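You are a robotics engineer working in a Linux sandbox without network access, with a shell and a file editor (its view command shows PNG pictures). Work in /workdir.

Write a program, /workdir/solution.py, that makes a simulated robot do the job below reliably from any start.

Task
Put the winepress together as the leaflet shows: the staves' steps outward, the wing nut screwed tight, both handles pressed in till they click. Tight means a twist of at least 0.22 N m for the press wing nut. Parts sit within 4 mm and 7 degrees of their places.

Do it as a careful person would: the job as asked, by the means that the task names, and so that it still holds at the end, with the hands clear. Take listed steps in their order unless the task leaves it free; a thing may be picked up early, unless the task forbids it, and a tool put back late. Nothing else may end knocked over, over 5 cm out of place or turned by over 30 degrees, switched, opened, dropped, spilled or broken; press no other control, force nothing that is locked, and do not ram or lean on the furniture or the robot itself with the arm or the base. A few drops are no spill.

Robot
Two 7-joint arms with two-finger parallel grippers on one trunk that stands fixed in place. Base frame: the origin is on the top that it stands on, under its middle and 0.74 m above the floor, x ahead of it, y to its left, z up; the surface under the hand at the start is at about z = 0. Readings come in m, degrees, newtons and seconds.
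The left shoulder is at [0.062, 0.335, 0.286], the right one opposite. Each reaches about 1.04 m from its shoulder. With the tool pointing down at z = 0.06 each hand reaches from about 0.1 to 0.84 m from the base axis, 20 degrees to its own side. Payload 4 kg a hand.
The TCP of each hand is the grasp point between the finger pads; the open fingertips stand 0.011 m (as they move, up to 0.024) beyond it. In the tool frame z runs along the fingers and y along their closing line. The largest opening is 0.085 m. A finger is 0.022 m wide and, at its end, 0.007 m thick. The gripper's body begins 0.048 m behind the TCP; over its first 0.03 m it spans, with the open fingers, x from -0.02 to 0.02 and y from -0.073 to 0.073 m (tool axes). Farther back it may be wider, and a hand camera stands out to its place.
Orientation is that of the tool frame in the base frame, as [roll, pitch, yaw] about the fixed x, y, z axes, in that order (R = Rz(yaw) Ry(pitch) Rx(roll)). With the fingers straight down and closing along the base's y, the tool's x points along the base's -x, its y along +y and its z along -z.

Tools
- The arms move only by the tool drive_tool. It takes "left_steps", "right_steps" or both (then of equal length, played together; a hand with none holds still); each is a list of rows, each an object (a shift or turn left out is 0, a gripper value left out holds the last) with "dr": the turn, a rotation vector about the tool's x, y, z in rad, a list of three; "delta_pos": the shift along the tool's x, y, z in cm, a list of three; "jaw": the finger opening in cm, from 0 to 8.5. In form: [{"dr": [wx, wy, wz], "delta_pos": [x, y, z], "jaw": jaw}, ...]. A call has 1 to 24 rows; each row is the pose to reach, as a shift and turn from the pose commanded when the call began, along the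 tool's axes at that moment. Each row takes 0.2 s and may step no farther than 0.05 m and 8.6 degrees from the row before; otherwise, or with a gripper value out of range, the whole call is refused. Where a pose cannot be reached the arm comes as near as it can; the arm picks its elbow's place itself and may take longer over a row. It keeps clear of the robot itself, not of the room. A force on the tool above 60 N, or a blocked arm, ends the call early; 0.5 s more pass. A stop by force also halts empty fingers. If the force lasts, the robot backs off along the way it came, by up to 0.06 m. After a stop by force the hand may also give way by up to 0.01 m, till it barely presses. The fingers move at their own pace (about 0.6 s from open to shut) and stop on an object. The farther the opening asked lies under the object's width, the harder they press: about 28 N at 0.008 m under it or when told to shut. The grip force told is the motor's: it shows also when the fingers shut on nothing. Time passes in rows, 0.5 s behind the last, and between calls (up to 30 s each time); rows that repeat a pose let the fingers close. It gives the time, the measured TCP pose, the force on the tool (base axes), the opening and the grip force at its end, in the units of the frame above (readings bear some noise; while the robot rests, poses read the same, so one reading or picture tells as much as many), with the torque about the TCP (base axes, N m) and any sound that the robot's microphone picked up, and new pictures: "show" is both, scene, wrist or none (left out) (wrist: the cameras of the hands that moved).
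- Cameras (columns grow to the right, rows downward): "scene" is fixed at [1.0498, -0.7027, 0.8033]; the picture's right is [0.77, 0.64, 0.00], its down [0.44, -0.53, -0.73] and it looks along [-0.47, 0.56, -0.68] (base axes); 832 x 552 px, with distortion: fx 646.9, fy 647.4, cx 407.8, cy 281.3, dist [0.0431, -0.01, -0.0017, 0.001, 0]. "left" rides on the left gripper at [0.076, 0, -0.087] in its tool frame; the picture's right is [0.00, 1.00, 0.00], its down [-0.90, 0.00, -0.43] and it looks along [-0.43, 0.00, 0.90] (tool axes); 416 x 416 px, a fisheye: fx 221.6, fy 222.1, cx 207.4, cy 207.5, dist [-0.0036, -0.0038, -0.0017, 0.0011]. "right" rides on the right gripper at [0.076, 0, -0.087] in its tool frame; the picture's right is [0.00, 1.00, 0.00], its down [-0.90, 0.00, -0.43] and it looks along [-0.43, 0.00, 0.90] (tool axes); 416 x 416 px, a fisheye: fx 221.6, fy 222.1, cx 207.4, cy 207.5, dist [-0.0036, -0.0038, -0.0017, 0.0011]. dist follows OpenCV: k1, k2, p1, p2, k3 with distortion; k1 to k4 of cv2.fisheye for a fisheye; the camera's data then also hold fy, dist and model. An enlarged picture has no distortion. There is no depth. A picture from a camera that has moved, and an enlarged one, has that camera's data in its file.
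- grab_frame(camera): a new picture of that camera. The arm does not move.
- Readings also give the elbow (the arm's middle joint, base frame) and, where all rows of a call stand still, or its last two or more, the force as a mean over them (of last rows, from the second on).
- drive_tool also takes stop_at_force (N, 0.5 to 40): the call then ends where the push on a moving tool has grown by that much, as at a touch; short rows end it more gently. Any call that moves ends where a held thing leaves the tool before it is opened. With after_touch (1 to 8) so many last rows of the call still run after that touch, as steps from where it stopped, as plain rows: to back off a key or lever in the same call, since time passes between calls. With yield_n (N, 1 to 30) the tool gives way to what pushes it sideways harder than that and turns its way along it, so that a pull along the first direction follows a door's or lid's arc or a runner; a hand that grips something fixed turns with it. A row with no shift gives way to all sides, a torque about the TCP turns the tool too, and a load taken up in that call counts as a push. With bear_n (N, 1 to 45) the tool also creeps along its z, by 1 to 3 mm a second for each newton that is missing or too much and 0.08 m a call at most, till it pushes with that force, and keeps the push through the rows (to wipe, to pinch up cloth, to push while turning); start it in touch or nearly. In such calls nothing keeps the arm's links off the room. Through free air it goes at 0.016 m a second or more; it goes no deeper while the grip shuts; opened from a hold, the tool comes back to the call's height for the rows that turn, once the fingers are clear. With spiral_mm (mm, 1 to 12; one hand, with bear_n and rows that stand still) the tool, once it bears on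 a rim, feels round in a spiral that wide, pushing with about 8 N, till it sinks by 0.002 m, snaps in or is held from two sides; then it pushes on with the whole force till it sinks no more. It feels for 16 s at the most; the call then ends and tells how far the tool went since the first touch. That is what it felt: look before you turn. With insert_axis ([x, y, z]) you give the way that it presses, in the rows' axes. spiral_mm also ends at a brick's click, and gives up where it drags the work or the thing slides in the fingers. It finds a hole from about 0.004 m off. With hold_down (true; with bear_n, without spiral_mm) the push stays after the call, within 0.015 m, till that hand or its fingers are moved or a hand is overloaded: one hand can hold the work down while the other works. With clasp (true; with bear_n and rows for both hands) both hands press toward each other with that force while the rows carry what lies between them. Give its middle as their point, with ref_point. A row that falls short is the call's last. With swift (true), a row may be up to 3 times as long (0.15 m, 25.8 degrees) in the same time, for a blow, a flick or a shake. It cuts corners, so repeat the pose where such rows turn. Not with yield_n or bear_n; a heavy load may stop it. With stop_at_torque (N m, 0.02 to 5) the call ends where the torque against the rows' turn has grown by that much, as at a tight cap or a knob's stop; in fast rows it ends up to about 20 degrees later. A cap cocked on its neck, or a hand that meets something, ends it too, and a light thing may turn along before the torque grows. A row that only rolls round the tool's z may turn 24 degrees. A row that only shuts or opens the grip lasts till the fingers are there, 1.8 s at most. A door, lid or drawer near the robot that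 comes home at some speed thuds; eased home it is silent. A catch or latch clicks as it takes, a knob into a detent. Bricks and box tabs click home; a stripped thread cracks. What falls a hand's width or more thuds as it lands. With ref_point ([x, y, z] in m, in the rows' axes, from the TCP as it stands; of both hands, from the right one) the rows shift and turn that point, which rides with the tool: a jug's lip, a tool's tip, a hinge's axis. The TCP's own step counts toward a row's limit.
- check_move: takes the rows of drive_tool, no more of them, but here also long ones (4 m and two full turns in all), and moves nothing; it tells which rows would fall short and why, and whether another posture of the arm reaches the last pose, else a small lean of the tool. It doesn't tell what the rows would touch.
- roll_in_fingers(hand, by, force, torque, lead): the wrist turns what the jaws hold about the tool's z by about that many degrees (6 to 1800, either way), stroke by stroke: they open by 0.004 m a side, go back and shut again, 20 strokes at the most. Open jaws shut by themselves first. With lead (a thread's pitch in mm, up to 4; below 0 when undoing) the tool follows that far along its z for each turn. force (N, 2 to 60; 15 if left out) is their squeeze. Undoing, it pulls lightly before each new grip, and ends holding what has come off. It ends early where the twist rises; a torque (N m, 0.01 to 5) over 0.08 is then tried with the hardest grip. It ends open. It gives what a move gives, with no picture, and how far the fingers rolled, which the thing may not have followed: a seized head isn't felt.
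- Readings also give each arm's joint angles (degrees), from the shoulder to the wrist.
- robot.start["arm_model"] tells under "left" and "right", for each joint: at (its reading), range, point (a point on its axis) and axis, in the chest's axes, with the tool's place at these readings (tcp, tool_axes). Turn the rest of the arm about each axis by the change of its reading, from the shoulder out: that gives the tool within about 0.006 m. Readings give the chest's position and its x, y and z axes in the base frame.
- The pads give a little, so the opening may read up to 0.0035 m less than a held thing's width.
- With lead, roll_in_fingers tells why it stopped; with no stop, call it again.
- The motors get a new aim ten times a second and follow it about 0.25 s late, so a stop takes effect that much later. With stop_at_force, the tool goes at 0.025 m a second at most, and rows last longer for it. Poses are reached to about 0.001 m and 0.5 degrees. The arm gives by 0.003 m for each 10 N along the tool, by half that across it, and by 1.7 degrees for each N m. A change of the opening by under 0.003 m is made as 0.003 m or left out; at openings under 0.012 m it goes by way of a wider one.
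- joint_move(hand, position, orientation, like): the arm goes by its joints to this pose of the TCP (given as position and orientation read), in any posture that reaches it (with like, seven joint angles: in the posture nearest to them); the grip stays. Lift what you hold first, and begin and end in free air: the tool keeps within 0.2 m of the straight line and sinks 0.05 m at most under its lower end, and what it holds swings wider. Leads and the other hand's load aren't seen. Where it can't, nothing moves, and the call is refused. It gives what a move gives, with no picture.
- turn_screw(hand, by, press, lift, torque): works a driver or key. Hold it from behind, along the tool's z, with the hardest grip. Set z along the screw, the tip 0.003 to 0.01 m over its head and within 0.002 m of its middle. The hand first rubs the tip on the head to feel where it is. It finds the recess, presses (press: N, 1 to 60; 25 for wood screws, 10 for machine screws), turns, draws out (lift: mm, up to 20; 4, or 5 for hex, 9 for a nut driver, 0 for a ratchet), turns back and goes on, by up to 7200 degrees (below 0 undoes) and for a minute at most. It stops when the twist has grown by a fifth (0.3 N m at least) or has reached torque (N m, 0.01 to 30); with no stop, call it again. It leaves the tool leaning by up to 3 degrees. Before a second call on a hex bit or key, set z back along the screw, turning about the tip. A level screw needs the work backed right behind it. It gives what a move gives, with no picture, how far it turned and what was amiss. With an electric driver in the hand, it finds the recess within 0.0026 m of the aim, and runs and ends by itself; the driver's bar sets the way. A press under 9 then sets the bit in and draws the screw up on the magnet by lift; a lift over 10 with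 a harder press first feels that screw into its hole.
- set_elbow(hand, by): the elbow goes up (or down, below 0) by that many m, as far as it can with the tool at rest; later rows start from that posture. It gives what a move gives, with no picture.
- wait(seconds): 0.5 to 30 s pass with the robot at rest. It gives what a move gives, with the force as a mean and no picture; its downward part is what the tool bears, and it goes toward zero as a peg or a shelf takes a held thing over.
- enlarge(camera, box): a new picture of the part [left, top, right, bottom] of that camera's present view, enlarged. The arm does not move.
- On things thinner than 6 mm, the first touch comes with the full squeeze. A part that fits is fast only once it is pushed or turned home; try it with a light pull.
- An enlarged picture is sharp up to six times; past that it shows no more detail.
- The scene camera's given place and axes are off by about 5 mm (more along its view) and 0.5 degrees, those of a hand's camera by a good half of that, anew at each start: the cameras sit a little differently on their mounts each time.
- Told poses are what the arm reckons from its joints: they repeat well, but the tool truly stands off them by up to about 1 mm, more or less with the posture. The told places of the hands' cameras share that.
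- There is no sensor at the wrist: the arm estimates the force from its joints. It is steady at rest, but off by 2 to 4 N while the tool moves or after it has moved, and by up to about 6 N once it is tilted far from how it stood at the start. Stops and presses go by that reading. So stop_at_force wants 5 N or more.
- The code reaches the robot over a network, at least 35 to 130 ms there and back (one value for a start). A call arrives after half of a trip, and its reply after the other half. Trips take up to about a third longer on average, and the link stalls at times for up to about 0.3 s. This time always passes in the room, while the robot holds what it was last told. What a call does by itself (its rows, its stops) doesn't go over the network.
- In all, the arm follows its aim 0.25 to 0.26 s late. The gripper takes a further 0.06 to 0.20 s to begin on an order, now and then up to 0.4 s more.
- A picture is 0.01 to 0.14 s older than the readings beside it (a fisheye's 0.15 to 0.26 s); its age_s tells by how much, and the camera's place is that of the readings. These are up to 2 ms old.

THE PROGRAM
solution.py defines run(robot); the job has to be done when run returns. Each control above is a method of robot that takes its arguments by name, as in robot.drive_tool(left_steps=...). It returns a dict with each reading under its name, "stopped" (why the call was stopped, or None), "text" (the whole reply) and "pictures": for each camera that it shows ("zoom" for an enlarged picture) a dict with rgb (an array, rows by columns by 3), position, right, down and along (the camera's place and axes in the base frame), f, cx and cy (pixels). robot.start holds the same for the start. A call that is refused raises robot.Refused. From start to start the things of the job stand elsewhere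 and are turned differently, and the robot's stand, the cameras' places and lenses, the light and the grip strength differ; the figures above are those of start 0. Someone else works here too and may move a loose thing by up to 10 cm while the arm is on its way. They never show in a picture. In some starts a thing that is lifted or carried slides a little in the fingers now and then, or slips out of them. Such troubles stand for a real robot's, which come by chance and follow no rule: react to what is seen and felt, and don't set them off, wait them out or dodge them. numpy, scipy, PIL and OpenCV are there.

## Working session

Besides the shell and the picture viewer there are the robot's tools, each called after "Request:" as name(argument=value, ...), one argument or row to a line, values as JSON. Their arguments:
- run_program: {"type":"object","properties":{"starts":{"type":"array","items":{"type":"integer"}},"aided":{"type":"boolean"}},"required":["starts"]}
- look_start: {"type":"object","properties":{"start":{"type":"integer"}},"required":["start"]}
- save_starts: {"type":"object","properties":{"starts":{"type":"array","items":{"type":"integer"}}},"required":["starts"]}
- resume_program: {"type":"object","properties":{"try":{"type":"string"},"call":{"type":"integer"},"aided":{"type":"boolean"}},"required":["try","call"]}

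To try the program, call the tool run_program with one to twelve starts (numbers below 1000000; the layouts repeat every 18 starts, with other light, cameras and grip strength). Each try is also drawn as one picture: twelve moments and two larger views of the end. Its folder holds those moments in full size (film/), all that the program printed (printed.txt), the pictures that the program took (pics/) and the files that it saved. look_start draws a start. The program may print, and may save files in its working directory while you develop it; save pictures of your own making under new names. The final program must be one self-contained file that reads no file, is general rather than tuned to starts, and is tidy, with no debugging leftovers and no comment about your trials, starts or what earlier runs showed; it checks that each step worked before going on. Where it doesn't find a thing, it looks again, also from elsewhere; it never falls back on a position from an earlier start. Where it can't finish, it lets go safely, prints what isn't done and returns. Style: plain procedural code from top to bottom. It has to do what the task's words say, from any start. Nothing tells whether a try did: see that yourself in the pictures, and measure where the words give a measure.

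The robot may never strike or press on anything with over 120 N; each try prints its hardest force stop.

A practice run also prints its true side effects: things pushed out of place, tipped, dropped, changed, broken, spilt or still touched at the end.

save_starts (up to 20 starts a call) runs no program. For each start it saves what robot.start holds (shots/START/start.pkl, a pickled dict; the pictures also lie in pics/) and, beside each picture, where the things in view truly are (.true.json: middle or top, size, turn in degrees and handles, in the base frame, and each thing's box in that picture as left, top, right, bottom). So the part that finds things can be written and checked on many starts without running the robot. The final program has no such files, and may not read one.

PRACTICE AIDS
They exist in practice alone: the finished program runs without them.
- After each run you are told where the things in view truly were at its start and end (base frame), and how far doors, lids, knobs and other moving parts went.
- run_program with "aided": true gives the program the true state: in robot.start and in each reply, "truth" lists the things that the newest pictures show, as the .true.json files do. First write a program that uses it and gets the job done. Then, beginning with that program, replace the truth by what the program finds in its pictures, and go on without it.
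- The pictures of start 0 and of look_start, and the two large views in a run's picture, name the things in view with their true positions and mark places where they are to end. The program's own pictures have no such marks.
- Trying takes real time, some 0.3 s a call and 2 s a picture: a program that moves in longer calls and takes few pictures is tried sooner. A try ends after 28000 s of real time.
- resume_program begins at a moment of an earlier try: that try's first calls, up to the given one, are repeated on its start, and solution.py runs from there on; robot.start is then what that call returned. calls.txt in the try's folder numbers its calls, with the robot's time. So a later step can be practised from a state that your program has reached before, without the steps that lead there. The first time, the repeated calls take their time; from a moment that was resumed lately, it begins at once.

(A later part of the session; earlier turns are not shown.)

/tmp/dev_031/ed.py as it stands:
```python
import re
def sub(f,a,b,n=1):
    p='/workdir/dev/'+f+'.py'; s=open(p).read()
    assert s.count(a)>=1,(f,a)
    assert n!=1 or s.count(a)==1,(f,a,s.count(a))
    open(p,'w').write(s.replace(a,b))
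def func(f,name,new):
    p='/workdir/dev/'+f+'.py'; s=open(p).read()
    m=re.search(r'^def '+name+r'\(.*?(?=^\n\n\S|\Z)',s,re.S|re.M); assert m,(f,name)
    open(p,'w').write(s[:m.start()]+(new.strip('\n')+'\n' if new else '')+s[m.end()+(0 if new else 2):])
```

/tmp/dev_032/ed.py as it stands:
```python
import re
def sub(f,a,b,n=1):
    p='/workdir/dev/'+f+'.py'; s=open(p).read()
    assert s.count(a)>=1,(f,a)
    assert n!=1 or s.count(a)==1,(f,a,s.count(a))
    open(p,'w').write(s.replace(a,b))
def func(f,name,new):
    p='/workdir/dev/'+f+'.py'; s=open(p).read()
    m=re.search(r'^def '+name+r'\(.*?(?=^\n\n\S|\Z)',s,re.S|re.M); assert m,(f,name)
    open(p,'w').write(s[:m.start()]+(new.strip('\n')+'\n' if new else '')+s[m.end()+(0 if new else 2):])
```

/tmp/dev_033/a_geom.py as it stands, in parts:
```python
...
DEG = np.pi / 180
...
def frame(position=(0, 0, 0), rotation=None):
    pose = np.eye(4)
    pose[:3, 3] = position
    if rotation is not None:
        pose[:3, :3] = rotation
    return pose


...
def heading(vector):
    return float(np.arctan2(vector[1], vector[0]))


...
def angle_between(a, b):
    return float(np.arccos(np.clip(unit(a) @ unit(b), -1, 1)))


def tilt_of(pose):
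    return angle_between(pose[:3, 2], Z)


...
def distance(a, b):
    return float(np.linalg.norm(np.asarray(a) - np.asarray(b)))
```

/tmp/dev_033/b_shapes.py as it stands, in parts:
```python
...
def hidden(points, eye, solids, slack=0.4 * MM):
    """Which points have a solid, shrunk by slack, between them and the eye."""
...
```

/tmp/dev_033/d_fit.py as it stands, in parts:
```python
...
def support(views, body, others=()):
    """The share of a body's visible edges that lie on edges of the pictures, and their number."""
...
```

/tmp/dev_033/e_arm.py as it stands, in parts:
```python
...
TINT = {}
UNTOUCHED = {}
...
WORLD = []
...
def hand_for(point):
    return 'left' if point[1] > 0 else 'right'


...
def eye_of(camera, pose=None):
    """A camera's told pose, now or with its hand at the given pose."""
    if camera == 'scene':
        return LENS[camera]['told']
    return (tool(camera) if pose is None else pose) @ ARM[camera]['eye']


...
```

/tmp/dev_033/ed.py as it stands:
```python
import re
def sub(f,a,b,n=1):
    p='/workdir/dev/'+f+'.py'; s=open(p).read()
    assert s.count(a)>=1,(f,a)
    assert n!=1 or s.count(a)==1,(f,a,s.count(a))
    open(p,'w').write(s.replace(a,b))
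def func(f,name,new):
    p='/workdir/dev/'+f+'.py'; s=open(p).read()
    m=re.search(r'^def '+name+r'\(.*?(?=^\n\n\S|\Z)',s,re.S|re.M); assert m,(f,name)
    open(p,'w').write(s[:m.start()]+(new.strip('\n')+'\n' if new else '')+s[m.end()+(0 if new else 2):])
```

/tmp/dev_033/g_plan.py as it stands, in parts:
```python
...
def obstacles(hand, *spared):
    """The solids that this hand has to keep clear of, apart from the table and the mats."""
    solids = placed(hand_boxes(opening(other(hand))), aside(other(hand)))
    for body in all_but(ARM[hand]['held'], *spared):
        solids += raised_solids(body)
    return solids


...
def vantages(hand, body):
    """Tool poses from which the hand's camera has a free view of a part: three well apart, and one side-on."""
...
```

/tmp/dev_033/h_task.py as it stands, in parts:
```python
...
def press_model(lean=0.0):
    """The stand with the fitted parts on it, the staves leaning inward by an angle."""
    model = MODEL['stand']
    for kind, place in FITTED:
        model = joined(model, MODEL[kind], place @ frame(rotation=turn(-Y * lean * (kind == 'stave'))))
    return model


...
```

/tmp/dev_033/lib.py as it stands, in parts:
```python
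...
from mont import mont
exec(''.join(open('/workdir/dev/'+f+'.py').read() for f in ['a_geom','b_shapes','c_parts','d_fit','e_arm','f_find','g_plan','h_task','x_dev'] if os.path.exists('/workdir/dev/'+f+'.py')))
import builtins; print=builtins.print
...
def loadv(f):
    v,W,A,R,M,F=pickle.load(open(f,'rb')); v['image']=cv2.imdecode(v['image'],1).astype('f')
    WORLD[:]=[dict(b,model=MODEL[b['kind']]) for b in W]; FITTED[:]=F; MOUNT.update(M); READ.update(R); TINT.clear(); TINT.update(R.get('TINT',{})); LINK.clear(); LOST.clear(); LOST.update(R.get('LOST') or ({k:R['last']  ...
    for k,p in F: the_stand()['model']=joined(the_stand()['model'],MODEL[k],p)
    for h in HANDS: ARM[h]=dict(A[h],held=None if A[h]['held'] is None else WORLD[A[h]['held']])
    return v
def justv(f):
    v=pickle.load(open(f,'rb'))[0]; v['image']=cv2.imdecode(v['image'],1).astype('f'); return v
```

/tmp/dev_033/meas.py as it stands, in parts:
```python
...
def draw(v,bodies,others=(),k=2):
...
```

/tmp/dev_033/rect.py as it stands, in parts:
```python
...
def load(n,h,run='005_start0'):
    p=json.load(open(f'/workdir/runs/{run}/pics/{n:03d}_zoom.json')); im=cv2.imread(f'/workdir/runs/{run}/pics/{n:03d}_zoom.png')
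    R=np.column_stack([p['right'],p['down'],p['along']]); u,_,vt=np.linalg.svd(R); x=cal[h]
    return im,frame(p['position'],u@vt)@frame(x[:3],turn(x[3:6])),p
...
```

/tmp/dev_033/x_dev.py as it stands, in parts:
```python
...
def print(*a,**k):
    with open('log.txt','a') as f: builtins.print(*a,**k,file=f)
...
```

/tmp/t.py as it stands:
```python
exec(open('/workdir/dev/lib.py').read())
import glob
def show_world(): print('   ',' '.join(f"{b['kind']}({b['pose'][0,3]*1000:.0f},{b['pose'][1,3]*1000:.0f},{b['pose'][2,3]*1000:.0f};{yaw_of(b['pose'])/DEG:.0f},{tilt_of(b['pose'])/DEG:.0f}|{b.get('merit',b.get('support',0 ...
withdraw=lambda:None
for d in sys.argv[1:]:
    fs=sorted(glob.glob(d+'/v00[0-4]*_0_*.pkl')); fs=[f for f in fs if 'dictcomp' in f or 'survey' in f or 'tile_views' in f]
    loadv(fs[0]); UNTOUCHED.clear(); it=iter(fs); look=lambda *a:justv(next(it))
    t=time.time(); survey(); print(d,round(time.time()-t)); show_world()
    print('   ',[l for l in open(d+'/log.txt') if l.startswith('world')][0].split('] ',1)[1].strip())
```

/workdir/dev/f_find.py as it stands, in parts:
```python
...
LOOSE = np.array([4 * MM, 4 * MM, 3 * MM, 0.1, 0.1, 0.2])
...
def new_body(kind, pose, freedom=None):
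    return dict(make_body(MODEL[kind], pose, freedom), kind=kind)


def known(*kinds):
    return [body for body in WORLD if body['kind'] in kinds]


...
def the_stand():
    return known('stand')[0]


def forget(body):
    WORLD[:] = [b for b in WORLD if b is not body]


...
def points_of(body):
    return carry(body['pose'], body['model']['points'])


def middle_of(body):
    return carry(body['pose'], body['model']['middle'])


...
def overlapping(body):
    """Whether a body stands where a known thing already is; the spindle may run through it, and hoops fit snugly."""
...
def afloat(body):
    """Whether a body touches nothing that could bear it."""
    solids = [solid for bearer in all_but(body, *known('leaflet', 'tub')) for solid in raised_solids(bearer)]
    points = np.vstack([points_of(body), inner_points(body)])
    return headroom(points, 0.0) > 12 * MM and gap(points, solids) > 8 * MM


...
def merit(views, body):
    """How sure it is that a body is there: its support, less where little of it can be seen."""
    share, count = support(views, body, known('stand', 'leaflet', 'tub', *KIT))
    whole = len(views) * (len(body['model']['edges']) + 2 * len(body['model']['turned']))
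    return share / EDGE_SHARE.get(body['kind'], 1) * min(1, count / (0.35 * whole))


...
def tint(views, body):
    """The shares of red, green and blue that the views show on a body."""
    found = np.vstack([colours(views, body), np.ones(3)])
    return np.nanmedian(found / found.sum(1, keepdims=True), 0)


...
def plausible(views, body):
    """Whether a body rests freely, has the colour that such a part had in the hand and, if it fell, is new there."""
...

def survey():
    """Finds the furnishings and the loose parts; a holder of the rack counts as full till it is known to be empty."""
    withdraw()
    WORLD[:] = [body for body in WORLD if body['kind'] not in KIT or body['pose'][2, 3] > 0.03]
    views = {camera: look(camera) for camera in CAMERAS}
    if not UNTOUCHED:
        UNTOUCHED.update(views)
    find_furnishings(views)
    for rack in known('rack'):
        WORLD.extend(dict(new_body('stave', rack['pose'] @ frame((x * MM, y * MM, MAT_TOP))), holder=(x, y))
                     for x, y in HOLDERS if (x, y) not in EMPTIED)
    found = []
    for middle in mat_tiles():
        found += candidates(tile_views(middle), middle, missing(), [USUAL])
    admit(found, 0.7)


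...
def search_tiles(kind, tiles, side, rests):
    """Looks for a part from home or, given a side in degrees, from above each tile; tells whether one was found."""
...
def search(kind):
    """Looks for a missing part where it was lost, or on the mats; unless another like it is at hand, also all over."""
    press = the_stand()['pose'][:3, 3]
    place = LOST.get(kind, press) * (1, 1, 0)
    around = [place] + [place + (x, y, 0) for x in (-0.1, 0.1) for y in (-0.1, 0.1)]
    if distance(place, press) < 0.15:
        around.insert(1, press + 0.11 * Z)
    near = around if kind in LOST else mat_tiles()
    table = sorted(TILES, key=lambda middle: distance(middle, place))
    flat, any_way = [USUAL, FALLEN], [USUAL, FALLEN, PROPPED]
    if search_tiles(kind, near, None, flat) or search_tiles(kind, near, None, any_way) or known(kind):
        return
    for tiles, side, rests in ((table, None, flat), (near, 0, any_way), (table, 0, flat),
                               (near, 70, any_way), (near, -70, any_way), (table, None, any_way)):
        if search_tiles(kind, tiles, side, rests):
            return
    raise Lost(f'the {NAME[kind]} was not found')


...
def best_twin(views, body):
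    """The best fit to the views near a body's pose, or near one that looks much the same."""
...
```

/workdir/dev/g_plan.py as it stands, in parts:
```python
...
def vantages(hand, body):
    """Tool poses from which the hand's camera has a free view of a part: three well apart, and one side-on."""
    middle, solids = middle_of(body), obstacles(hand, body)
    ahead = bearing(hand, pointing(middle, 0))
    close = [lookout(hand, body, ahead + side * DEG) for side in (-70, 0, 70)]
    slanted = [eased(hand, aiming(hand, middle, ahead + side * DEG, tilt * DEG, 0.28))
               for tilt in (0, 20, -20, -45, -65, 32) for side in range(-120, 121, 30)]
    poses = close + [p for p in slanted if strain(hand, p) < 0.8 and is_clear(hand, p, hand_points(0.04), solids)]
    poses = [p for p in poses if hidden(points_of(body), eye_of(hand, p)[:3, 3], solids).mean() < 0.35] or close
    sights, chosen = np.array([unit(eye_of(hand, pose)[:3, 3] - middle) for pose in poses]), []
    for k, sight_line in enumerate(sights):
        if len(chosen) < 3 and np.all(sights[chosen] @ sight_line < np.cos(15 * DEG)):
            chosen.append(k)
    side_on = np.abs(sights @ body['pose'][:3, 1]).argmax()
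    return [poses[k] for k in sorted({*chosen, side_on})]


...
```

```bash
cd /workdir/runs; sed 's#/workdir/dev/#/tmp/dev_033/#g' /workdir/dev/lib.py > /tmp/lib33.py; sed 's#/workdir/dev/lib.py#/tmp/lib33.py#' /tmp/t.py > /tmp/t33.py; python3 /tmp/t33.py 033_start18 | cut -c1-700; grep -n -E "^(Trying|Stopped|END|The |Traceback|DROP|world|  study)" 033_start18/log.txt | tail -32 | cut -c1-220
```

```text
033_start18 19
    stand(533,-80,-0;-119,0|0.98) mat(571,232,0;-3,0|0.77) rack(564,-355,-0;-0,0|0.55) leaflet(374,-29,0;1,0|0.76) tub(368,-629,-0;-0,0|0.98) block(516,-258,8;0,1|1.35) collar(417,-289,9;0,1|1.31) plate(459,-470,8;-1,0|1.28) nut(680,371,9;134,1|1.23) block(487,-383,7;16,3|1.22) narrow(488,291,9;-93,0|1.11) handle(543,181,17;179,84|1.03) handle(427,159,15;50,84|0.91) wide(651,177,4;86,0|0.81) {}
    stand(533,-80,-0;-119,0|0.98) mat(571,232,0;-3,0|0.76) rack(564,-355,-0;-0,0|0.54) leaflet(374,-29,0;1,0|0.76) tub(368,-629,-0;-0,0|0.98) block(515,-258,8;0,1|1.35) collar(417,-289,9;0,1|1.32) plate(459,-470,8;-1,0|1.29) nut(680,371,9;134,1|1.24) block(487,-383,7;16,2|1.23) narrow(488,291,9;87,0|1.09) handle(543,181,17;178,84|1.02) wide(652,172,8;87,0|0.99) handle(427,159,15;58,84|0.87) {}
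1:world [54s #47 264r] stand(533,-80,-0;-119,0|0.98) mat(571,232,0;-3,0|0.76) rack(564,-355,-0;-0,0|0.54) leaflet(374,-29,0;1,0|0.76) tub(368,-629,-0;-0,0|0.98) block(515,-258,8;0,1|1.35) collar(417,-289,9;0,1|1.32) plat
46:DROP 5 stave [244s #182 933r] [ 550.19 -204.48   90.83] low 41 r 125
47:Trying again: dropped on purpose.
49:world [249s #202 1122r] stave(631,-188,9;-31,91|0.99) {}
50:  study [342s #216 1207r] [ 630.66 -187.6     7.33] up [1.   0.02 0.  ] low -1.5 0.87
54:  study [408s #246 1366r] [ 544.24 -308.22   15.81] up [1.   0.01 0.01] low 7.0 0.91
102:DROP 10 wide [704s #414 2566r] [533.21 -80.57 196.28] low 189 r 1
103:Trying again: dropped on purpose.
105:world [712s #434 2762r]  {'wide': 1}
106:world [712s #436 2774r] wide(538,-75,114;61,28|1.08) {}
107:  study [785s #450 2827r] [538.28 -74.8  112.95] up [-0.46  0.03  0.89] low 66.8 0.87
126:DROP 12 plate [916s #523 3131r] [533.06 -81.19 211.5 ] low 189 r 1
127:Trying again: dropped on purpose.
129:world [922s #543 3570r]  {'plate': 1}
130:world [922s #555 3690r]  {'plate': 1}
131:world [922s #597 3813r]  {'plate': 1}
132:world [1152s #631 3954r]  {'plate': 1}
133:world [1359s #760 4299r]  {'plate': 1}
134:world [1434s #795 4433r]  {'plate': 1}
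135:world [1516s #832 4579r]  {'plate': 1}
136:world [1530s #877 4890r]  {'plate': 1}
137:Stopped: the press plate was not found. Not done: press plate, press block, press block, thrust collar, wing nut, handle, handle.
138:END [1530s #877 4890r] 12 stand [532.71 -80.74   0.  ] [  -0.     -0.   -119.25]
```

```bash
cd /workdir/runs; cat > /tmp/t4.py <<'EOF'
exec(open('/workdir/dev/lib.py').read())
import glob
d='033_start18'
UNTOUCHED.update(pickle.load(open(f'{d}/state0.pkl','rb'))[5][3])
fs=sorted(glob.glob(f'{d}/v05[2-4]*tile*')); print(fs)
place=np.array([.533,-.081,0])
tiles=[place,None]+[place+(x,y,0) for x in (-.1,.1) for y in (-.1,.1)]
ims=[]
for k in (0,2,4):
    vs=[loadv(f) for f in fs[2*k:2*k+2]]
    b=new_body('plate',frame((.523,-.216,.008)),LOOSE); b=best_twin(vs,b)
    print(k,middle_of(b)*1000,tilt_of(b['pose'])/DEG,merit(vs,b),plausible(vs,b),overlapping(b),afloat(b),distance(tint(vs,b),TINT['plate']),[(x['kind'],middle_of(x)*1000) for x in known('block')])
    ims+=[cv2.resize(draw(v,[b]+known('block','collar')),(500,500)) for v in vs]
cv2.imwrite('/workdir/pics/m.png',np.vstack([np.hstack(ims[0::2]),np.hstack(ims[1::2])]))
EOF
python3 /tmp/t4.py
```

```text
['033_start18/v0530_12_tile_views_right.pkl', '033_start18/v0531_12_tile_views_scene.pkl', '033_start18/v0532_12_tile_views_right.pkl', '033_start18/v0533_12_tile_views_scene.pkl', '033_start18/v0534_12_tile_views_right.pkl', '033_start18/v0535_12_tile_views_scene.pkl', '033_start18/v0536_12_tile_views_right.pkl', '033_start18/v0537_12_tile_views_scene.pkl', '033_start18/v0538_12_tile_views_left.pkl', '033_start18/v0539_12_tile_views_scene.pkl', '033_start18/v0540_12_tile_views_right.pkl', '033_start18/v0541_12_tile_views_scene.pkl', '033_start18/v0542_12_tile_views_left.pkl', '033_start18/v0543_12_tile_views_scene.pkl',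 '033_start18/v0544_12_tile_views_right.pkl', '033_start18/v0545_12_tile_views_scene.pkl', '033_start18/v0546_12_tile_views_right.pkl', '033_start18/v0547_12_tile_views_scene.pkl', '033_start18/v0548_12_tile_views_right.pkl', '033_start18/v0549_12_tile_views_scene.pkl']
0 [ 524.11 -217.13   31.83] 0.2113391902689298 0.9552610841380754 False True False 0.009891331530695375 [('block', array([ 515.45, -257.2 ,   20.83])), ('block', array([ 486.91, -382.34,   19.68]))]
2 [ 524.16 -217.26   31.91] 0.4157912284230997 0.9460910176801678 False True False 0.009515360805946092 [('block', array([ 515.45, -257.2 ,   20.83])), ('block', array([ 486.91, -382.34,   19.68]))]
4 [ 524.13 -217.13   31.76] 0.41901816735105374 0.6604449397968437 False True False 0.022136445327024933 [('block', array([ 515.45, -257.2 ,   20.83])), ('block', array([ 486.91, -382.34,   19.68]))]
```

View /workdir/pics/m.png

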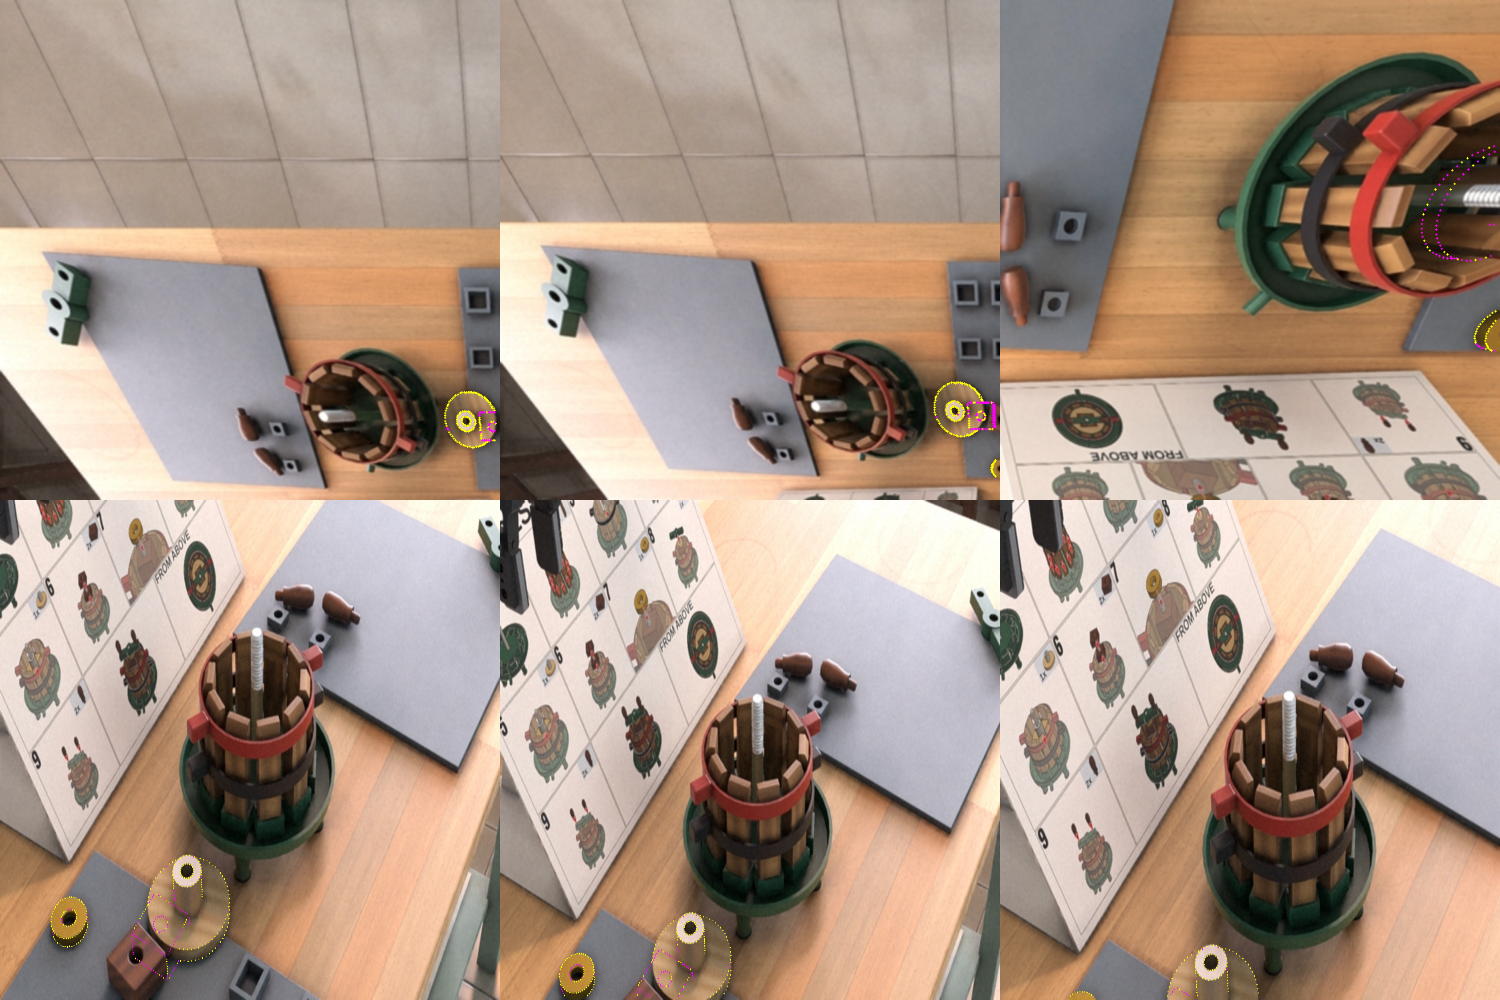

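```bash
cd /workdir/runs; for k in 13 20 23; do echo == $k; grep -E "^(Trying|Stopped|END|The |Traceback|DROP|world|  study|  review|  aside|  take)" 033_start$k/log.txt | sed -n '/DROP 1[01]/,$p' | cut -c1-200 | head -24; ls 033_start$k | grep -E "1[01]_study" | grep ^v | head -8 | tr '\n' ' '; done; cat ../dev/d_fit.py
```

```text
== 13
DROP 11 narrow [485s #368 1519r] [599.52 -53.77 196.82] low 190 r 0
Trying again: dropped on purpose.
  review [492s #376 1536r] JAMMED
world [492s #388 1563r]  {'narrow': 1}
world [492s #400 2169r] narrow(597,-48,118;-93,22|0.94) {}
Trying again: the narrow hoop is not where it was seen.
  review [587s #420 2367r] JAMMED
world [587s #432 2425r]  {'narrow': 1}
world [587s #444 2519r] narrow(597,-48,118;87,22|0.98) {}
  study [722s #457 2739r] [597.12 -48.1  116.9 ] up [-0.31 -0.21  0.93] low 83.2 0.76
  take [722s #457 2739r] right [ 589.19 -114.37  159.11] cost 1.1 crowd 0.3 lean 22,0 w 14 jaw 26 
  aside [779s #473 2844r]
Trying again: the wide hoop is not where it was seen.
  review [808s #483 2907r] JAMMED
world [808s #502 3017r]  {'wide': 1}
world [808s #514 3052r]  {'wide': 1}
v0403_11_study_right.pkl v0407_11_study_right.pkl v0410_11_study_right.pkl v0413_11_study_right.pkl v0447_11_study_right.pkl v0451_11_study_right.pkl v0454_11_study_right.pkl v0457_11_study_right.pkl == 20
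DROP 10 wide [807s #485 2991r] [529.91   6.96 198.09] low 191 r 0
Trying again: dropped on purpose.
  review [813s #493 3011r] JAMMED
world [813s #505 3054r] wide(529,4,81;94,7|0.93) {}
Trying again: the wide hoop is not where it was seen.
  review [868s #518 3133r] JAMMED
world [868s #530 3180r] wide(529,4,81;-86,7|0.94) {}
Trying again: the wide hoop is not where it was seen.
  review [958s #543 3686r] JAMMED
world [958s #562 3774r]  {'wide': 1}
world [958s #574 3819r]  {'wide': 1}
world [958s #586 3963r]  {'wide': 1}
world [958s #628 4069r]  {'wide': 1}
world [1272s #664 4297r]  {'wide': 1}
world [1470s #798 4627r]  {'wide': 1}
world [1601s #838 4886r]  {'wide': 1}
world [1716s #875 5126r]  {'wide': 1}
world [1730s #920 5510r]  {'wide': 1}
Stopped: the wide hoop was not found. Not done: wide hoop, narrow hoop, press plate, press block, press block, thrust collar, wing nut, handle, handle.
END [1730s #920 5510r] 10 stand [530.2    6.37  -0.  ] [  0.    -0.   -83.79]
v0508_10_study_left.pkl v0512_10_study_left.pkl v0533_10_study_left.pkl v0537_10_study_left.pkl == 23
DROP 11 narrow [780s #457 2877r] [586.89 -23.72 196.3 ] low 189 r 1
Trying again: dropped on purpose.
  review [786s #465 2893r] JAMMED
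world [786s #477 2923r]  {'narrow': 1}
world [786s #489 3057r] narrow(581,-11,124;117,23|0.93) {}
  study [881s #503 3162r] [581.19 -11.67 123.6 ] up [-0.4   0.01  0.92] low 83.9 0.82
  take [881s #503 3163r] right [609.3  -67.32 172.06] cost 0.9 crowd 0.0 lean 24,0 w 14 jaw 26 
  aside [998s #519 3663r]
Trying again: the wide hoop is not where it was seen.
  review [1026s #533 3717r] JAMMED
world [1026s #545 3761r] wide(589,-24,86;119,9|0.88) {}
Trying again: the wide hoop is not where it was seen.
  review [1062s #554 3796r] JAMMED
world [1062s #573 3873r]  {'wide': 1}
world [1062s #585 3908r]  {'wide': 1}
world [1062s #597 4046r]  {'wide': 1}
world [1062s #639 4147r]  {'wide': 1}
world [1290s #673 4325r]  {'wide': 1}
world [1461s #791 4618r]  {'wide': 1}
world [1582s #826 4861r]  {'wide': 1}
world [1708s #863 5125r]  {'wide': 1}
world [1725s #908 5435r]  {'wide': 1}
Stopped: the wide hoop was not found. Not done: wide hoop, narrow hoop, press plate, press block, press block, thrust collar, wing nut, handle, handle.
END [1725s #908 5435r] 10 stand [586.89 -24.47  -0.  ] [  0.   0. 118.]
v0492_11_study_right.pkl v0496_11_study_right.pkl v0499_11_study_right.pkl v0503_11_study_right.pkl v0523_10_study_right.pkl v0527_10_study_right.pkl v0548_10_study_right.pkl 

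# ---------------------------------------------------------------- pictures and edge fitting

MOUNT = {}
FINE = (3 * MM, 2 * MM, 1.2 * MM)


def make_view(picture, camera, solids=()):
    """A picture with its camera's data; solids are the robot's parts that may be in the way."""
    u, _, vt = np.linalg.svd(np.column_stack([picture['right'], picture['down'], picture['along']]))
    image = cv2.GaussianBlur(np.asarray(picture['rgb'], np.float32), (0, 0), 0.7)
    return dict(camera=camera, told=frame(picture['position'], u @ vt), nudge=np.zeros(6), image=image,
                f=np.array([picture['f'], picture.get('fy', picture['f'])]),
                c=np.array([picture['cx'], picture['cy']]), lens=picture.get('model'),
                dist=picture.get('dist'), solids=list(solids))


def small_move(twist):
    return frame(twist[:3], turn(twist[3:]))


def camera_pose(view):
    return view['told'] @ small_move(MOUNT[view['camera']]['offset'] + view['nudge'])


def pixels(view, points):
    """Pixel places of points given in the camera's frame."""
    x, y, z = points[..., 0], points[..., 1], np.maximum(points[..., 2], 1e-4)
    k = view['dist']
    if view['lens'] == 'fisheye':
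        r = np.maximum(np.hypot(x, y), 1e-9)
        a = np.arctan2(r, points[..., 2])
        s = a * a
        gain = a * (1 + s * (k[0] + s * (k[1] + s * (k[2] + s * k[3])))) / r
        x, y = x * gain, y * gain
    else:
        x, y = x / z, y / z
        if view['lens']:
            s = np.minimum(x * x + y * y, 1.2)
            gain = 1 + s * (k[0] + s * (k[1] + s * k[4]))
            x, y = (x * gain + 2 * k[2] * x * y + k[3] * (s + 2 * x * x),
                    y * gain + k[2] * (s + 2 * y * y) + 2 * k[3] * x * y)
    return np.stack([x, y], -1) * view['f'] + view['c']


def project(view, points):
    return pixels(view, carry(inverse(camera_pose(view)), points))


def in_picture(view, uv, margin=3):
    (height, width), u, v = view['image'].shape[:2], uv[..., 0], uv[..., 1]
    inside = (u >= margin) & (v >= margin) & (u <= width - 1 - margin) & (v <= height - 1 - margin)
    if view['lens'] == 'fisheye':
        inside &= np.hypot(u - view['c'][0], v - view['c'][1]) < 1.02 * view['f'][0]
    return inside


def sample(image, uv):
    return cv2.remap(image, uv.astype(np.float32), None, cv2.INTER_LINEAR, borderMode=cv2.BORDER_REPLICATE)


def seen_edges(view, body, others):
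    """The body's edge samples that this view can show, in the body's own frame."""
    eye = camera_pose(view)[:3, 3]
    own_eye = carry(inverse(body['pose']), eye)
    edges = outline(body['model'], own_eye)
    sight = unit(edges[:, :3] - own_eye)
    points = carry(body['pose'], edges[:, :3])
    keep = in_picture(view, project(view, points)) & (np.abs((sight * edges[:, 3:]).sum(1)) < 0.95)
    edges, points = edges[keep], points[keep]
    keep = ~hidden(edges[:, :3], own_eye, body['model']['solids'])
    keep &= ~hidden(points, eye, view['solids'], 0.0)
    for other in others:
        if other is not body:
            back = inverse(other['pose'])
            keep &= ~hidden(carry(back, points), carry(back, eye), other['model']['solids'])
    return edges[keep]


def match_edges(view, pose, edges, reach):
    """Looks across each edge sample, up to reach, for the picture's edge.

    Gives each sample's place, the direction it was searched in (camera axes), how far off the
    edge was found, and how clear it is (0 to 1).
    """
    relative = inverse(camera_pose(view)) @ pose
    points = carry(relative, edges[:, :3])
    uv = pixels(view, points)
    slopes = np.stack([pixels(view, points + 1e-5 * axis) - uv for axis in (X, Y, Z)], -1) / 1e-5
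    tangent = unit(np.einsum('nij,nj->ni', slopes, edges[:, 3:] @ relative[:3, :3].T))
    normal = tangent[:, ::-1] * (1, -1)
    across = np.einsum('ni,nij->nj', normal, slopes)
    scale = np.linalg.norm(across, axis=1)
    span = np.maximum(reach * scale, 2.0)
    steps = int(np.clip(np.ceil(np.median(span)), 4, 24))
    pitch = span / steps
    offsets = np.arange(-steps - 3, steps + 4)[None] * pitch[:, None]
    places = uv[:, None] + offsets[..., None] * normal[:, None]
    spread = np.clip(0.5 * MM * scale, 0.7, 2.0)[:, None, None] * tangent[:, None]
    strips = [sample(view['image'], places + k * spread) for k in (-2, -1, 0, 1, 2)]
    profile = np.mean(strips, 0)
    light = profile[:, 2:-2].mean(-1) + 40
    wide = (profile[:, 4:] - profile[:, :-4] + profile[:, 3:-1] - profile[:, 1:-3]) / 6
    strength = np.linalg.norm(wide, axis=-1) / np.minimum(pitch, 1)[:, None] / light
    lengthwise = np.linalg.norm(strips[3] - strips[1], axis=-1)[:, 2:-2] / light
    lengthwise /= 2 * np.linalg.norm(spread, axis=-1)
    before, here, after = strength[:, :-2], strength[:, 1:-1], strength[:, 2:]
    clear = np.maximum(here - 0.7 * lengthwise[:, 1:-1] - 0.004, 0) * ((here >= before) & (here > after))
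    clear = clear / (clear + 0.02)
    merit = clear * (here / here.max(1, keepdims=True).clip(1e-9)) ** 0.3
    merit *= np.exp(-0.8 * (np.arange(-steps, steps + 1) / steps) ** 2)
    row, best = np.arange(len(uv)), merit.argmax(1)
    a, b, c = before[row, best], here[row, best], after[row, best]
    fraction = np.clip(0.5 * (a - c) / np.minimum(a - 2 * b + c, -1e-9), -0.5, 0.5)
    miss = (best - steps + fraction) * pitch / scale
    return points, across / scale[:, None], miss, clear[row, best], scale


def make_body(model, pose, freedom=None):
    """A model at a pose; freedom is its spread (shift and turn, base axes), None if it is fixed."""
    return dict(model=model, pose=np.array(pose, float), freedom=freedom)


def fit(views, bodies, reaches, others=(), cameras=(), nudged=False):
    """Moves the free bodies, and the mounts of the named cameras, till edges and pictures agree.

    With nudged, each view may also move by as much as an arm misjudges its own pose. Each body
    gets its support: the share of its visible edges that the pictures show.
    """
    free = [b for b in bodies if b['freedom'] is not None]
    starts = [b['pose'].copy() for b in free]
    size = 6 * (len(free) + len(cameras) + len(views) * nudged)
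    column = {id(b): 6 * k for k, b in enumerate(free)}
    column.update({c: 6 * (len(free) + k) for k, c in enumerate(cameras)})
    if nudged:
        column.update({id(v): 6 * (len(free) + len(cameras) + k) for k, v in enumerate(views)})
    everything = list(bodies) + [o for o in others if not any(o is b for b in bodies)]
    normal = np.eye(size)
    for reach in reaches:
        pairs = [(v, b, seen_edges(v, b, everything)) for v in views for b in bodies]
        pairs = [pair for pair in pairs if len(pair[2]) >= 4]
        for _ in range(2):
            prior, offset = np.zeros((size, size)), np.zeros(size)
            for body, start in zip(free, starts):
                at = slice(column[id(body)], column[id(body)] + 6)
                spread = np.asarray(body['freedom'], float)
                prior[at, at] = np.diag(spread ** -2.0) if spread.ndim == 1 else np.linalg.inv(spread)
                offset[at] = np.r_[body['pose'][:3, 3] - start[:3, 3], turn_vector(body['pose'] @ inverse(start))]
            for camera in cameras:
                at = slice(column[camera], column[camera] + 6)
                prior[at, at] = np.diag(MOUNT[camera]['spread'] ** -2.0)
                offset[at] = MOUNT[camera]['offset']
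            for view in views if nudged else ():
                at = slice(column[id(view)], column[id(view)] + 6)
                prior[at, at] = np.diag(np.repeat([0.3 * MM, 0.05 * DEG], 3) ** -2.0)
                offset[at] = view['nudge']
            rows, misses, weights, widths = [np.zeros((0, size))], [[]], [[]], [[]]
            for view, body, edges in pairs:
                points, across, miss, clear, scale = match_edges(view, body['pose'], edges, reach)
                block = np.zeros((len(miss), size))
                if id(body) in column:
                    eye = camera_pose(view)
                    way = across @ eye[:3, :3].T
                    lever = carry(eye, points) - body['pose'][:3, 3]
                    block[:, column[id(body)]:][:, :6] = np.hstack([way, np.cross(lever, way)])
                for key in (view['camera'], id(view)):
                    if key in column:
                        block[:, column[key]:][:, :6] = -np.hstack([across, np.cross(points, across)])
                noise = np.hypot(np.hypot(0.2 * MM, 0.4 / scale), 0.1 * reach)
                rows.append(block)
                misses.append(miss)
                weights.append(clear / noise ** 2 * min(1, 60 / len(miss)))
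                widths.append(np.hypot(noise, 0.25 * reach))
            rows, misses, weights, widths = map(np.concatenate, (rows, misses, weights, widths))
            step = np.zeros(size)
            for loose in (3, 2, 1, 1) if size else ():
                trust = weights / (1 + ((misses - rows @ step) / (widths * loose)) ** 2) ** 1.5
                normal = prior + rows.T @ (rows * trust[:, None])
                step = np.linalg.solve(normal, rows.T @ (trust * misses) - prior @ offset)
            for body in free:
                move = step[column[id(body)]:][:6]
                body['pose'] = frame(body['pose'][:3, 3] + move[:3], turn(move[3:]) @ body['pose'][:3, :3])
            for camera in cameras:
                MOUNT[camera]['offset'] = MOUNT[camera]['offset'] + step[column[camera]:][:6]
            for view in views if nudged else ():
                view['nudge'] = view['nudge'] + step[column[id(view)]:][:6]
    spread = np.sqrt(np.abs(np.diag(np.linalg.inv(normal)))) if size else None
    for body in bodies:
        body['support'], body['shown'] = support(views, body, everything)
        if id(body) in column:
            body['doubt'] = spread[column[id(body)]:][:6]


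def support(views, body, others=()):
    """The share of a body's visible edges that lie on edges of the pictures, and their number."""
    votes = []
    for view in views:
        edges = seen_edges(view, body, others)
        if len(edges) >= 4:
            _, _, miss, clear, scale = match_edges(view, body['pose'], edges, 1.2 * MM)
            votes.extend(np.minimum(2 * clear, 1) * (np.abs(miss) < np.maximum(0.8 * MM, 1 / scale)))
    return (float(np.mean(votes)) if votes else 0.0), len(votes)


def reset_mounts():
    for camera, shift, angle in (('left', 3, 0.35), ('right', 3, 0.35), ('scene', 8, 0.6)):
        MOUNT[camera] = dict(offset=np.zeros(6), spread=np.repeat([shift * MM, angle * DEG], 3))
```

```bash
cd /workdir/runs; cat > /tmp/t5.py <<'EOF'
exec(open('/workdir/dev/lib.py').read())
import glob
rows=[]
for d,tag,pose in (('033_start20','v05[01]*_10_study*',(529,4,81)),('033_start23','v052*_10_study*',(589,-24,86)),('033_start13','v047*_10_study*',(599,-53,84))):
    UNTOUCHED.update(pickle.load(open(f'{d}/state0.pkl','rb'))[5][3])
    fs=sorted(glob.glob(f'{d}/{tag}')); print(fs)
    if not fs: continue
    vs=[loadv(f) for f in fs]; body=known('wide')[0]; forget(body)
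    ims=[]
    for lean in (0,2.3):
        the_stand()['model']=press_model(lean*DEG)
        b=best_twin(vs,body)
        print(d,lean,middle_of(b)*1000,b['pose'][2,:3],round(merit(vs,b),2),b['support'],b['shown'],[np.round(support([v],b,WORLD),2) for v in vs], 'whole',len(b['model']['edges'])+2*len(b['model']['turned']))
        ims+=[cv2.resize(draw(v,[b],WORLD),(450,450)) for v in (vs+vs)[:2]]
    rows.append(np.hstack(ims))
cv2.imwrite('/workdir/pics/m.png',np.vstack(rows))
EOF
python3 /tmp/t5.py
```

```text
['033_start20/v0508_10_study_left.pkl', '033_start20/v0512_10_study_left.pkl']
033_start20 0 [529.88   4.48  81.73] [ 0.12 -0.01  0.99] 0.43 0.6357196086422235 179 [array([ 0.59, 84.  ]), array([ 0.68, 95.  ])] whole 416
033_start20 2.3 [529.67   4.1   82.09] [ 0.13 -0.01  0.99] 0.42 0.6127762378564511 181 [array([ 0.64, 78.  ]), array([  0.59, 103.  ])] whole 416
['033_start23/v0523_10_study_right.pkl', '033_start23/v0527_10_study_right.pkl']
033_start23 0 [587.89 -20.24  81.62] [0.15 0.06 0.99] 0.36 0.516453294398812 185 [array([ 0.52, 84.  ]), array([  0.51, 101.  ])] whole 416
033_start23 2.3 [587.42 -19.4   82.19] [0.17 0.07 0.98] 0.45 0.5336351084978112 219 [array([ 0.53, 90.  ]), array([  0.53, 129.  ])] whole 416
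['033_start13/v0477_10_study_right.pkl']
033_start13 0 [599.44 -52.8   82.6 ] [0.02 0.12 0.99] 0.53 0.7 100 [array([  0.7, 100. ])] whole 416
033_start13 2.3 [598.34 -57.54  88.76] [ 0.04 -0.03  1.  ] 0.72 0.6491225639565263 156 [array([  0.65, 156.  ])] whole 416
```

View /workdir/pics/m.png

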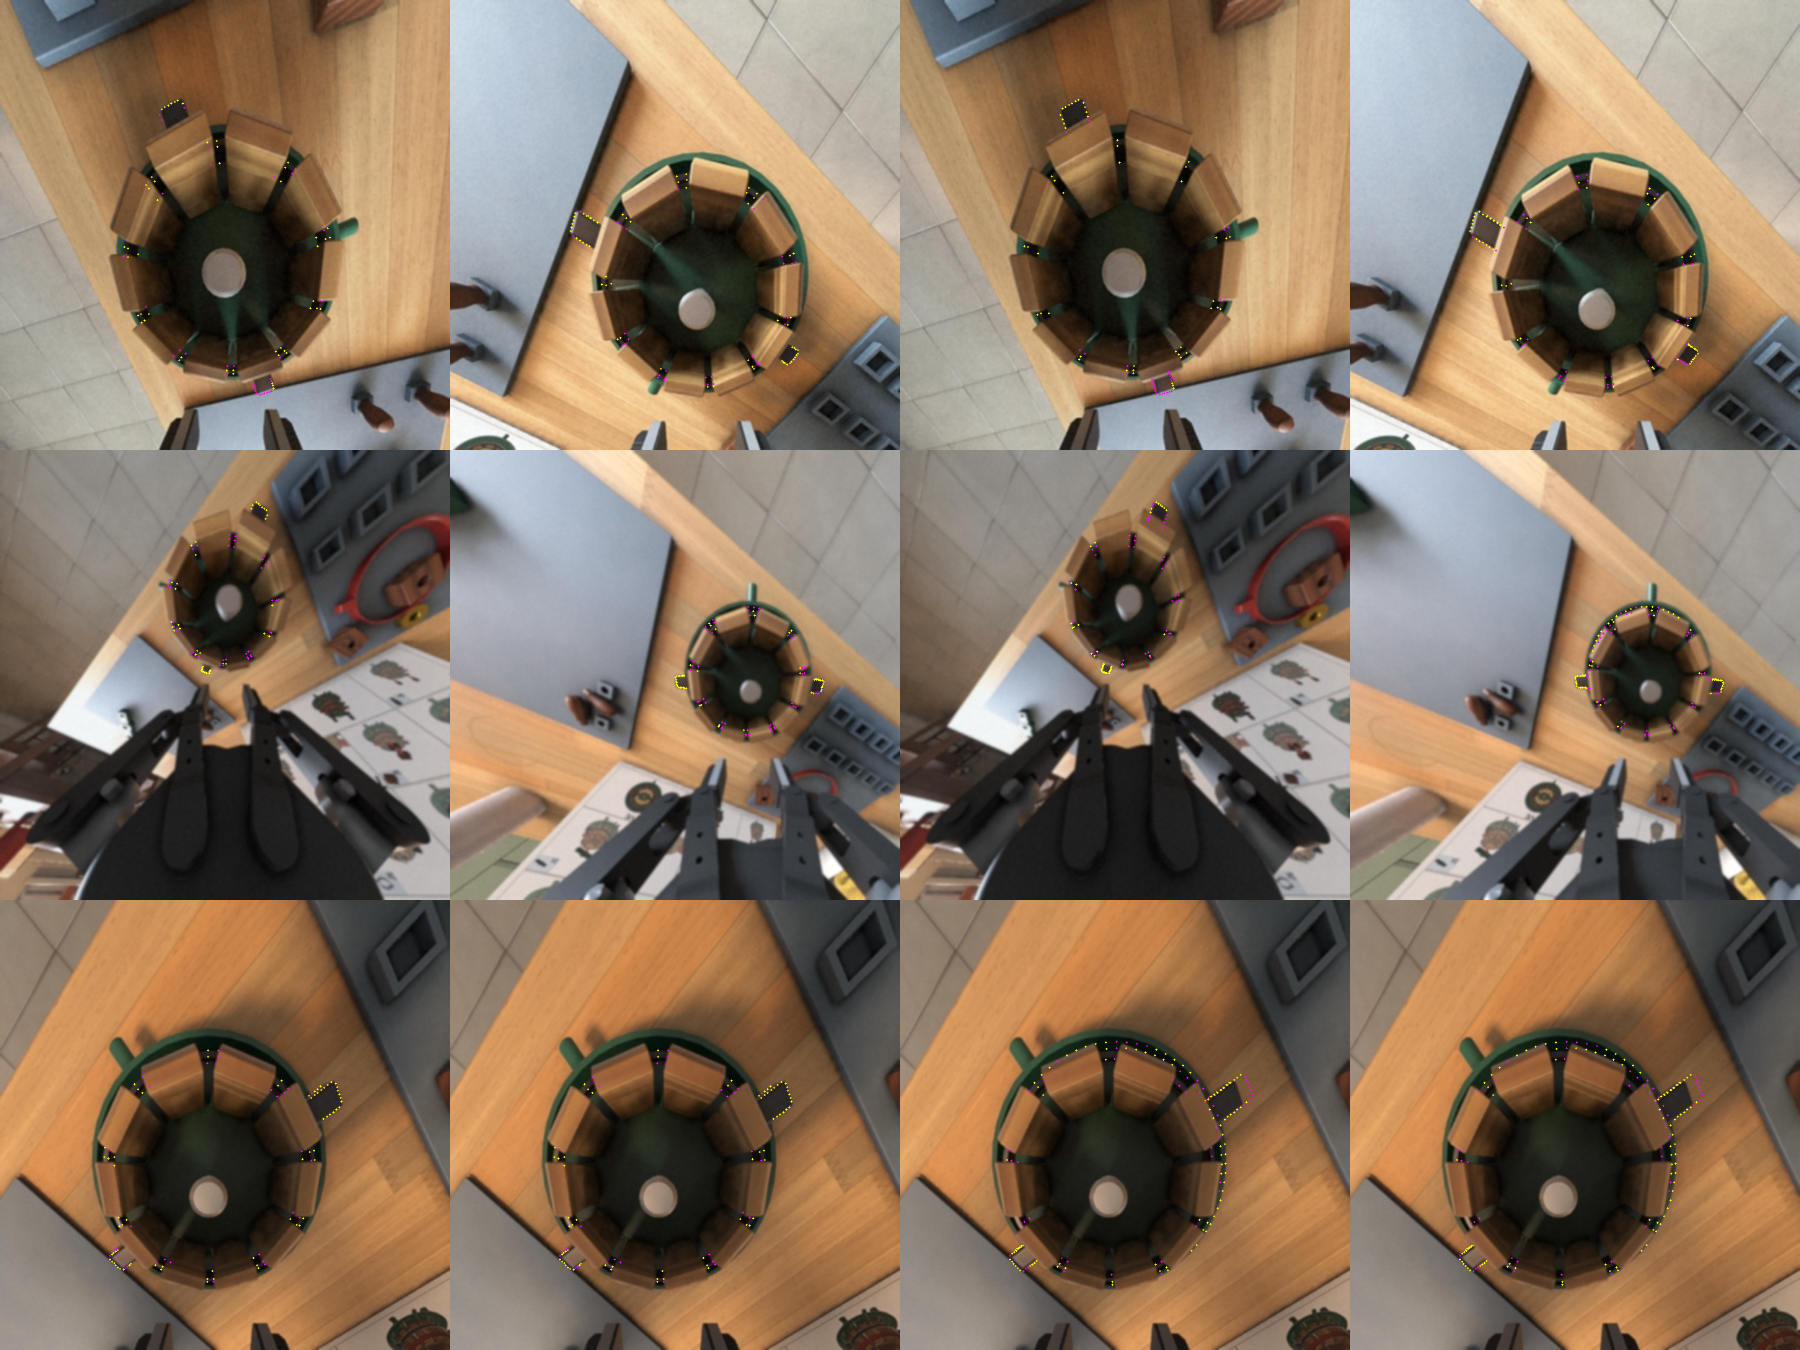

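```bash
cd /workdir/dev; cat > /tmp/e1.py <<'EOF'
exec(open('/workdir/dev/ed.py').read())
sub('g_plan',"""    poses = [p for p in poses if hidden(points_of(body), eye_of(hand, p)[:3, 3], solids).mean() < 0.35] or close
""","""    shares = [hidden(points_of(body), eye_of(hand, pose)[:3, 3], solids).mean() for pose in poses]
    poses = [pose for pose, share in zip(poses, shares) if share < max(0.35, min(shares) + 0.08)]
""")
sub('f_find',"""        return
    for tiles, side, rests in ((table, None, flat), (near, 0, any_way), (table, 0, flat),
                               (near, 70, any_way), (near, -70, any_way), (table, None, any_way)):
        if search_tiles(kind, tiles, side, rests):
""","""        return
    survey()
    for tiles, side, rests in ((table, None, flat), (near, 0, any_way), (table, 0, flat),
                               (near, 70, any_way), (near, -70, any_way), (table, None, any_way)):
        if known(kind) or search_tiles(kind, tiles, side, rests):
""")
EOF
python3 /tmp/e1.py; cd /workdir/runs; cat > /tmp/t5.py <<'EOF'
exec(open('/workdir/dev/lib.py').read())
import glob
rows=[]
for d,tag,t2 in (('033_start20','v05[01]*_10_study*','v050[45]*tile*'),('033_start23','v052*_10_study*','v054[45]*tile*'),('033_start13','v047*_10_study*','v049[34]*tile*')):
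    UNTOUCHED.update(pickle.load(open(f'{d}/state0.pkl','rb'))[5][3])
    fs=sorted(glob.glob(f'{d}/{tag}'))
    vs=[loadv(f) for f in fs]; body=known('wide')[0]; hand=hand_for(middle_of(body))
    for p in vantages(hand,body):
        e=eye_of(hand,p)[:3,3]-middle_of(body); print('  ',round(heading(e)/DEG),round(angle_between(e,Z)/DEG),hidden(points_of(body),eye_of(hand,p)[:3,3],obstacles(hand,body)).mean())
    forget(body)
    vs=[justv(f) for f in sorted(glob.glob(f'{d}/{t2}'))]
    ims=[]
    for lean in (0,2.3):
        the_stand()['model']=press_model(lean*DEG)
        b=best_twin(vs,body)
        print(d,lean,middle_of(b)*1000,b['pose'][2,:3],round(merit(vs,b),2),b['support'],b['shown'],[np.round(support([v],b,WORLD),2) for v in vs], 'whole',len(b['model']['edges'])+2*len(b['model']['turned']))
        ims+=[cv2.resize(draw(v,[b],WORLD),(450,450)) for v in (vs+vs)[:2]]
    rows.append(np.hstack(ims))
cv2.imwrite('/workdir/pics/m.png',np.vstack(rows))
EOF
python3 /tmp/t5.py
```

```text
   -155 26 0.4230769230769231
   -5 26 0.4423076923076923
   -155 46 0.38461538461538464
   -155 58 0.3918269230769231
033_start20 0 [528.9    3.89  80.45] [ 0.11 -0.03  0.99] 0.81 0.7297494845583126 342 [array([  0.71, 166.  ]), array([  0.75, 176.  ])] whole 416
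033_start20 2.3 [528.96   4.    80.44] [ 0.11 -0.03  0.99] 0.81 0.7293824332263831 391 [array([  0.72, 185.  ]), array([  0.74, 206.  ])] whole 416
   1 25 0.4423076923076923
   61 25 0.44711538461538464
   151 25 0.4639423076923077
   150 57 0.4567307692307692
033_start23 0 [588.75 -23.53  84.47] [ 0.06 -0.15  0.99] 0.85 0.7638040263555468 361 [array([  0.66, 175.  ]), array([  0.86, 186.  ])] whole 416
033_start23 2.3 [588.49 -22.75  82.7 ] [ 0.07 -0.13  0.99] 0.87 0.7850827161793377 385 [array([  0.71, 183.  ]), array([  0.86, 202.  ])] whole 416
   -33 25 0.4495192307692308
   27 25 0.4639423076923077
   117 25 0.4519230769230769
   147 57 0.40865384615384615
033_start13 0 [599.21 -53.35  83.8 ] [-0.02 -0.06  1.  ] 0.0 0.0 0 [array([0., 0.]), array([0., 0.])] whole 416
033_start13 2.3 [599.21 -53.35  83.8 ] [-0.02 -0.06  1.  ] 0.0 0.0 0 [array([0., 0.]), array([0., 0.])] whole 416
```

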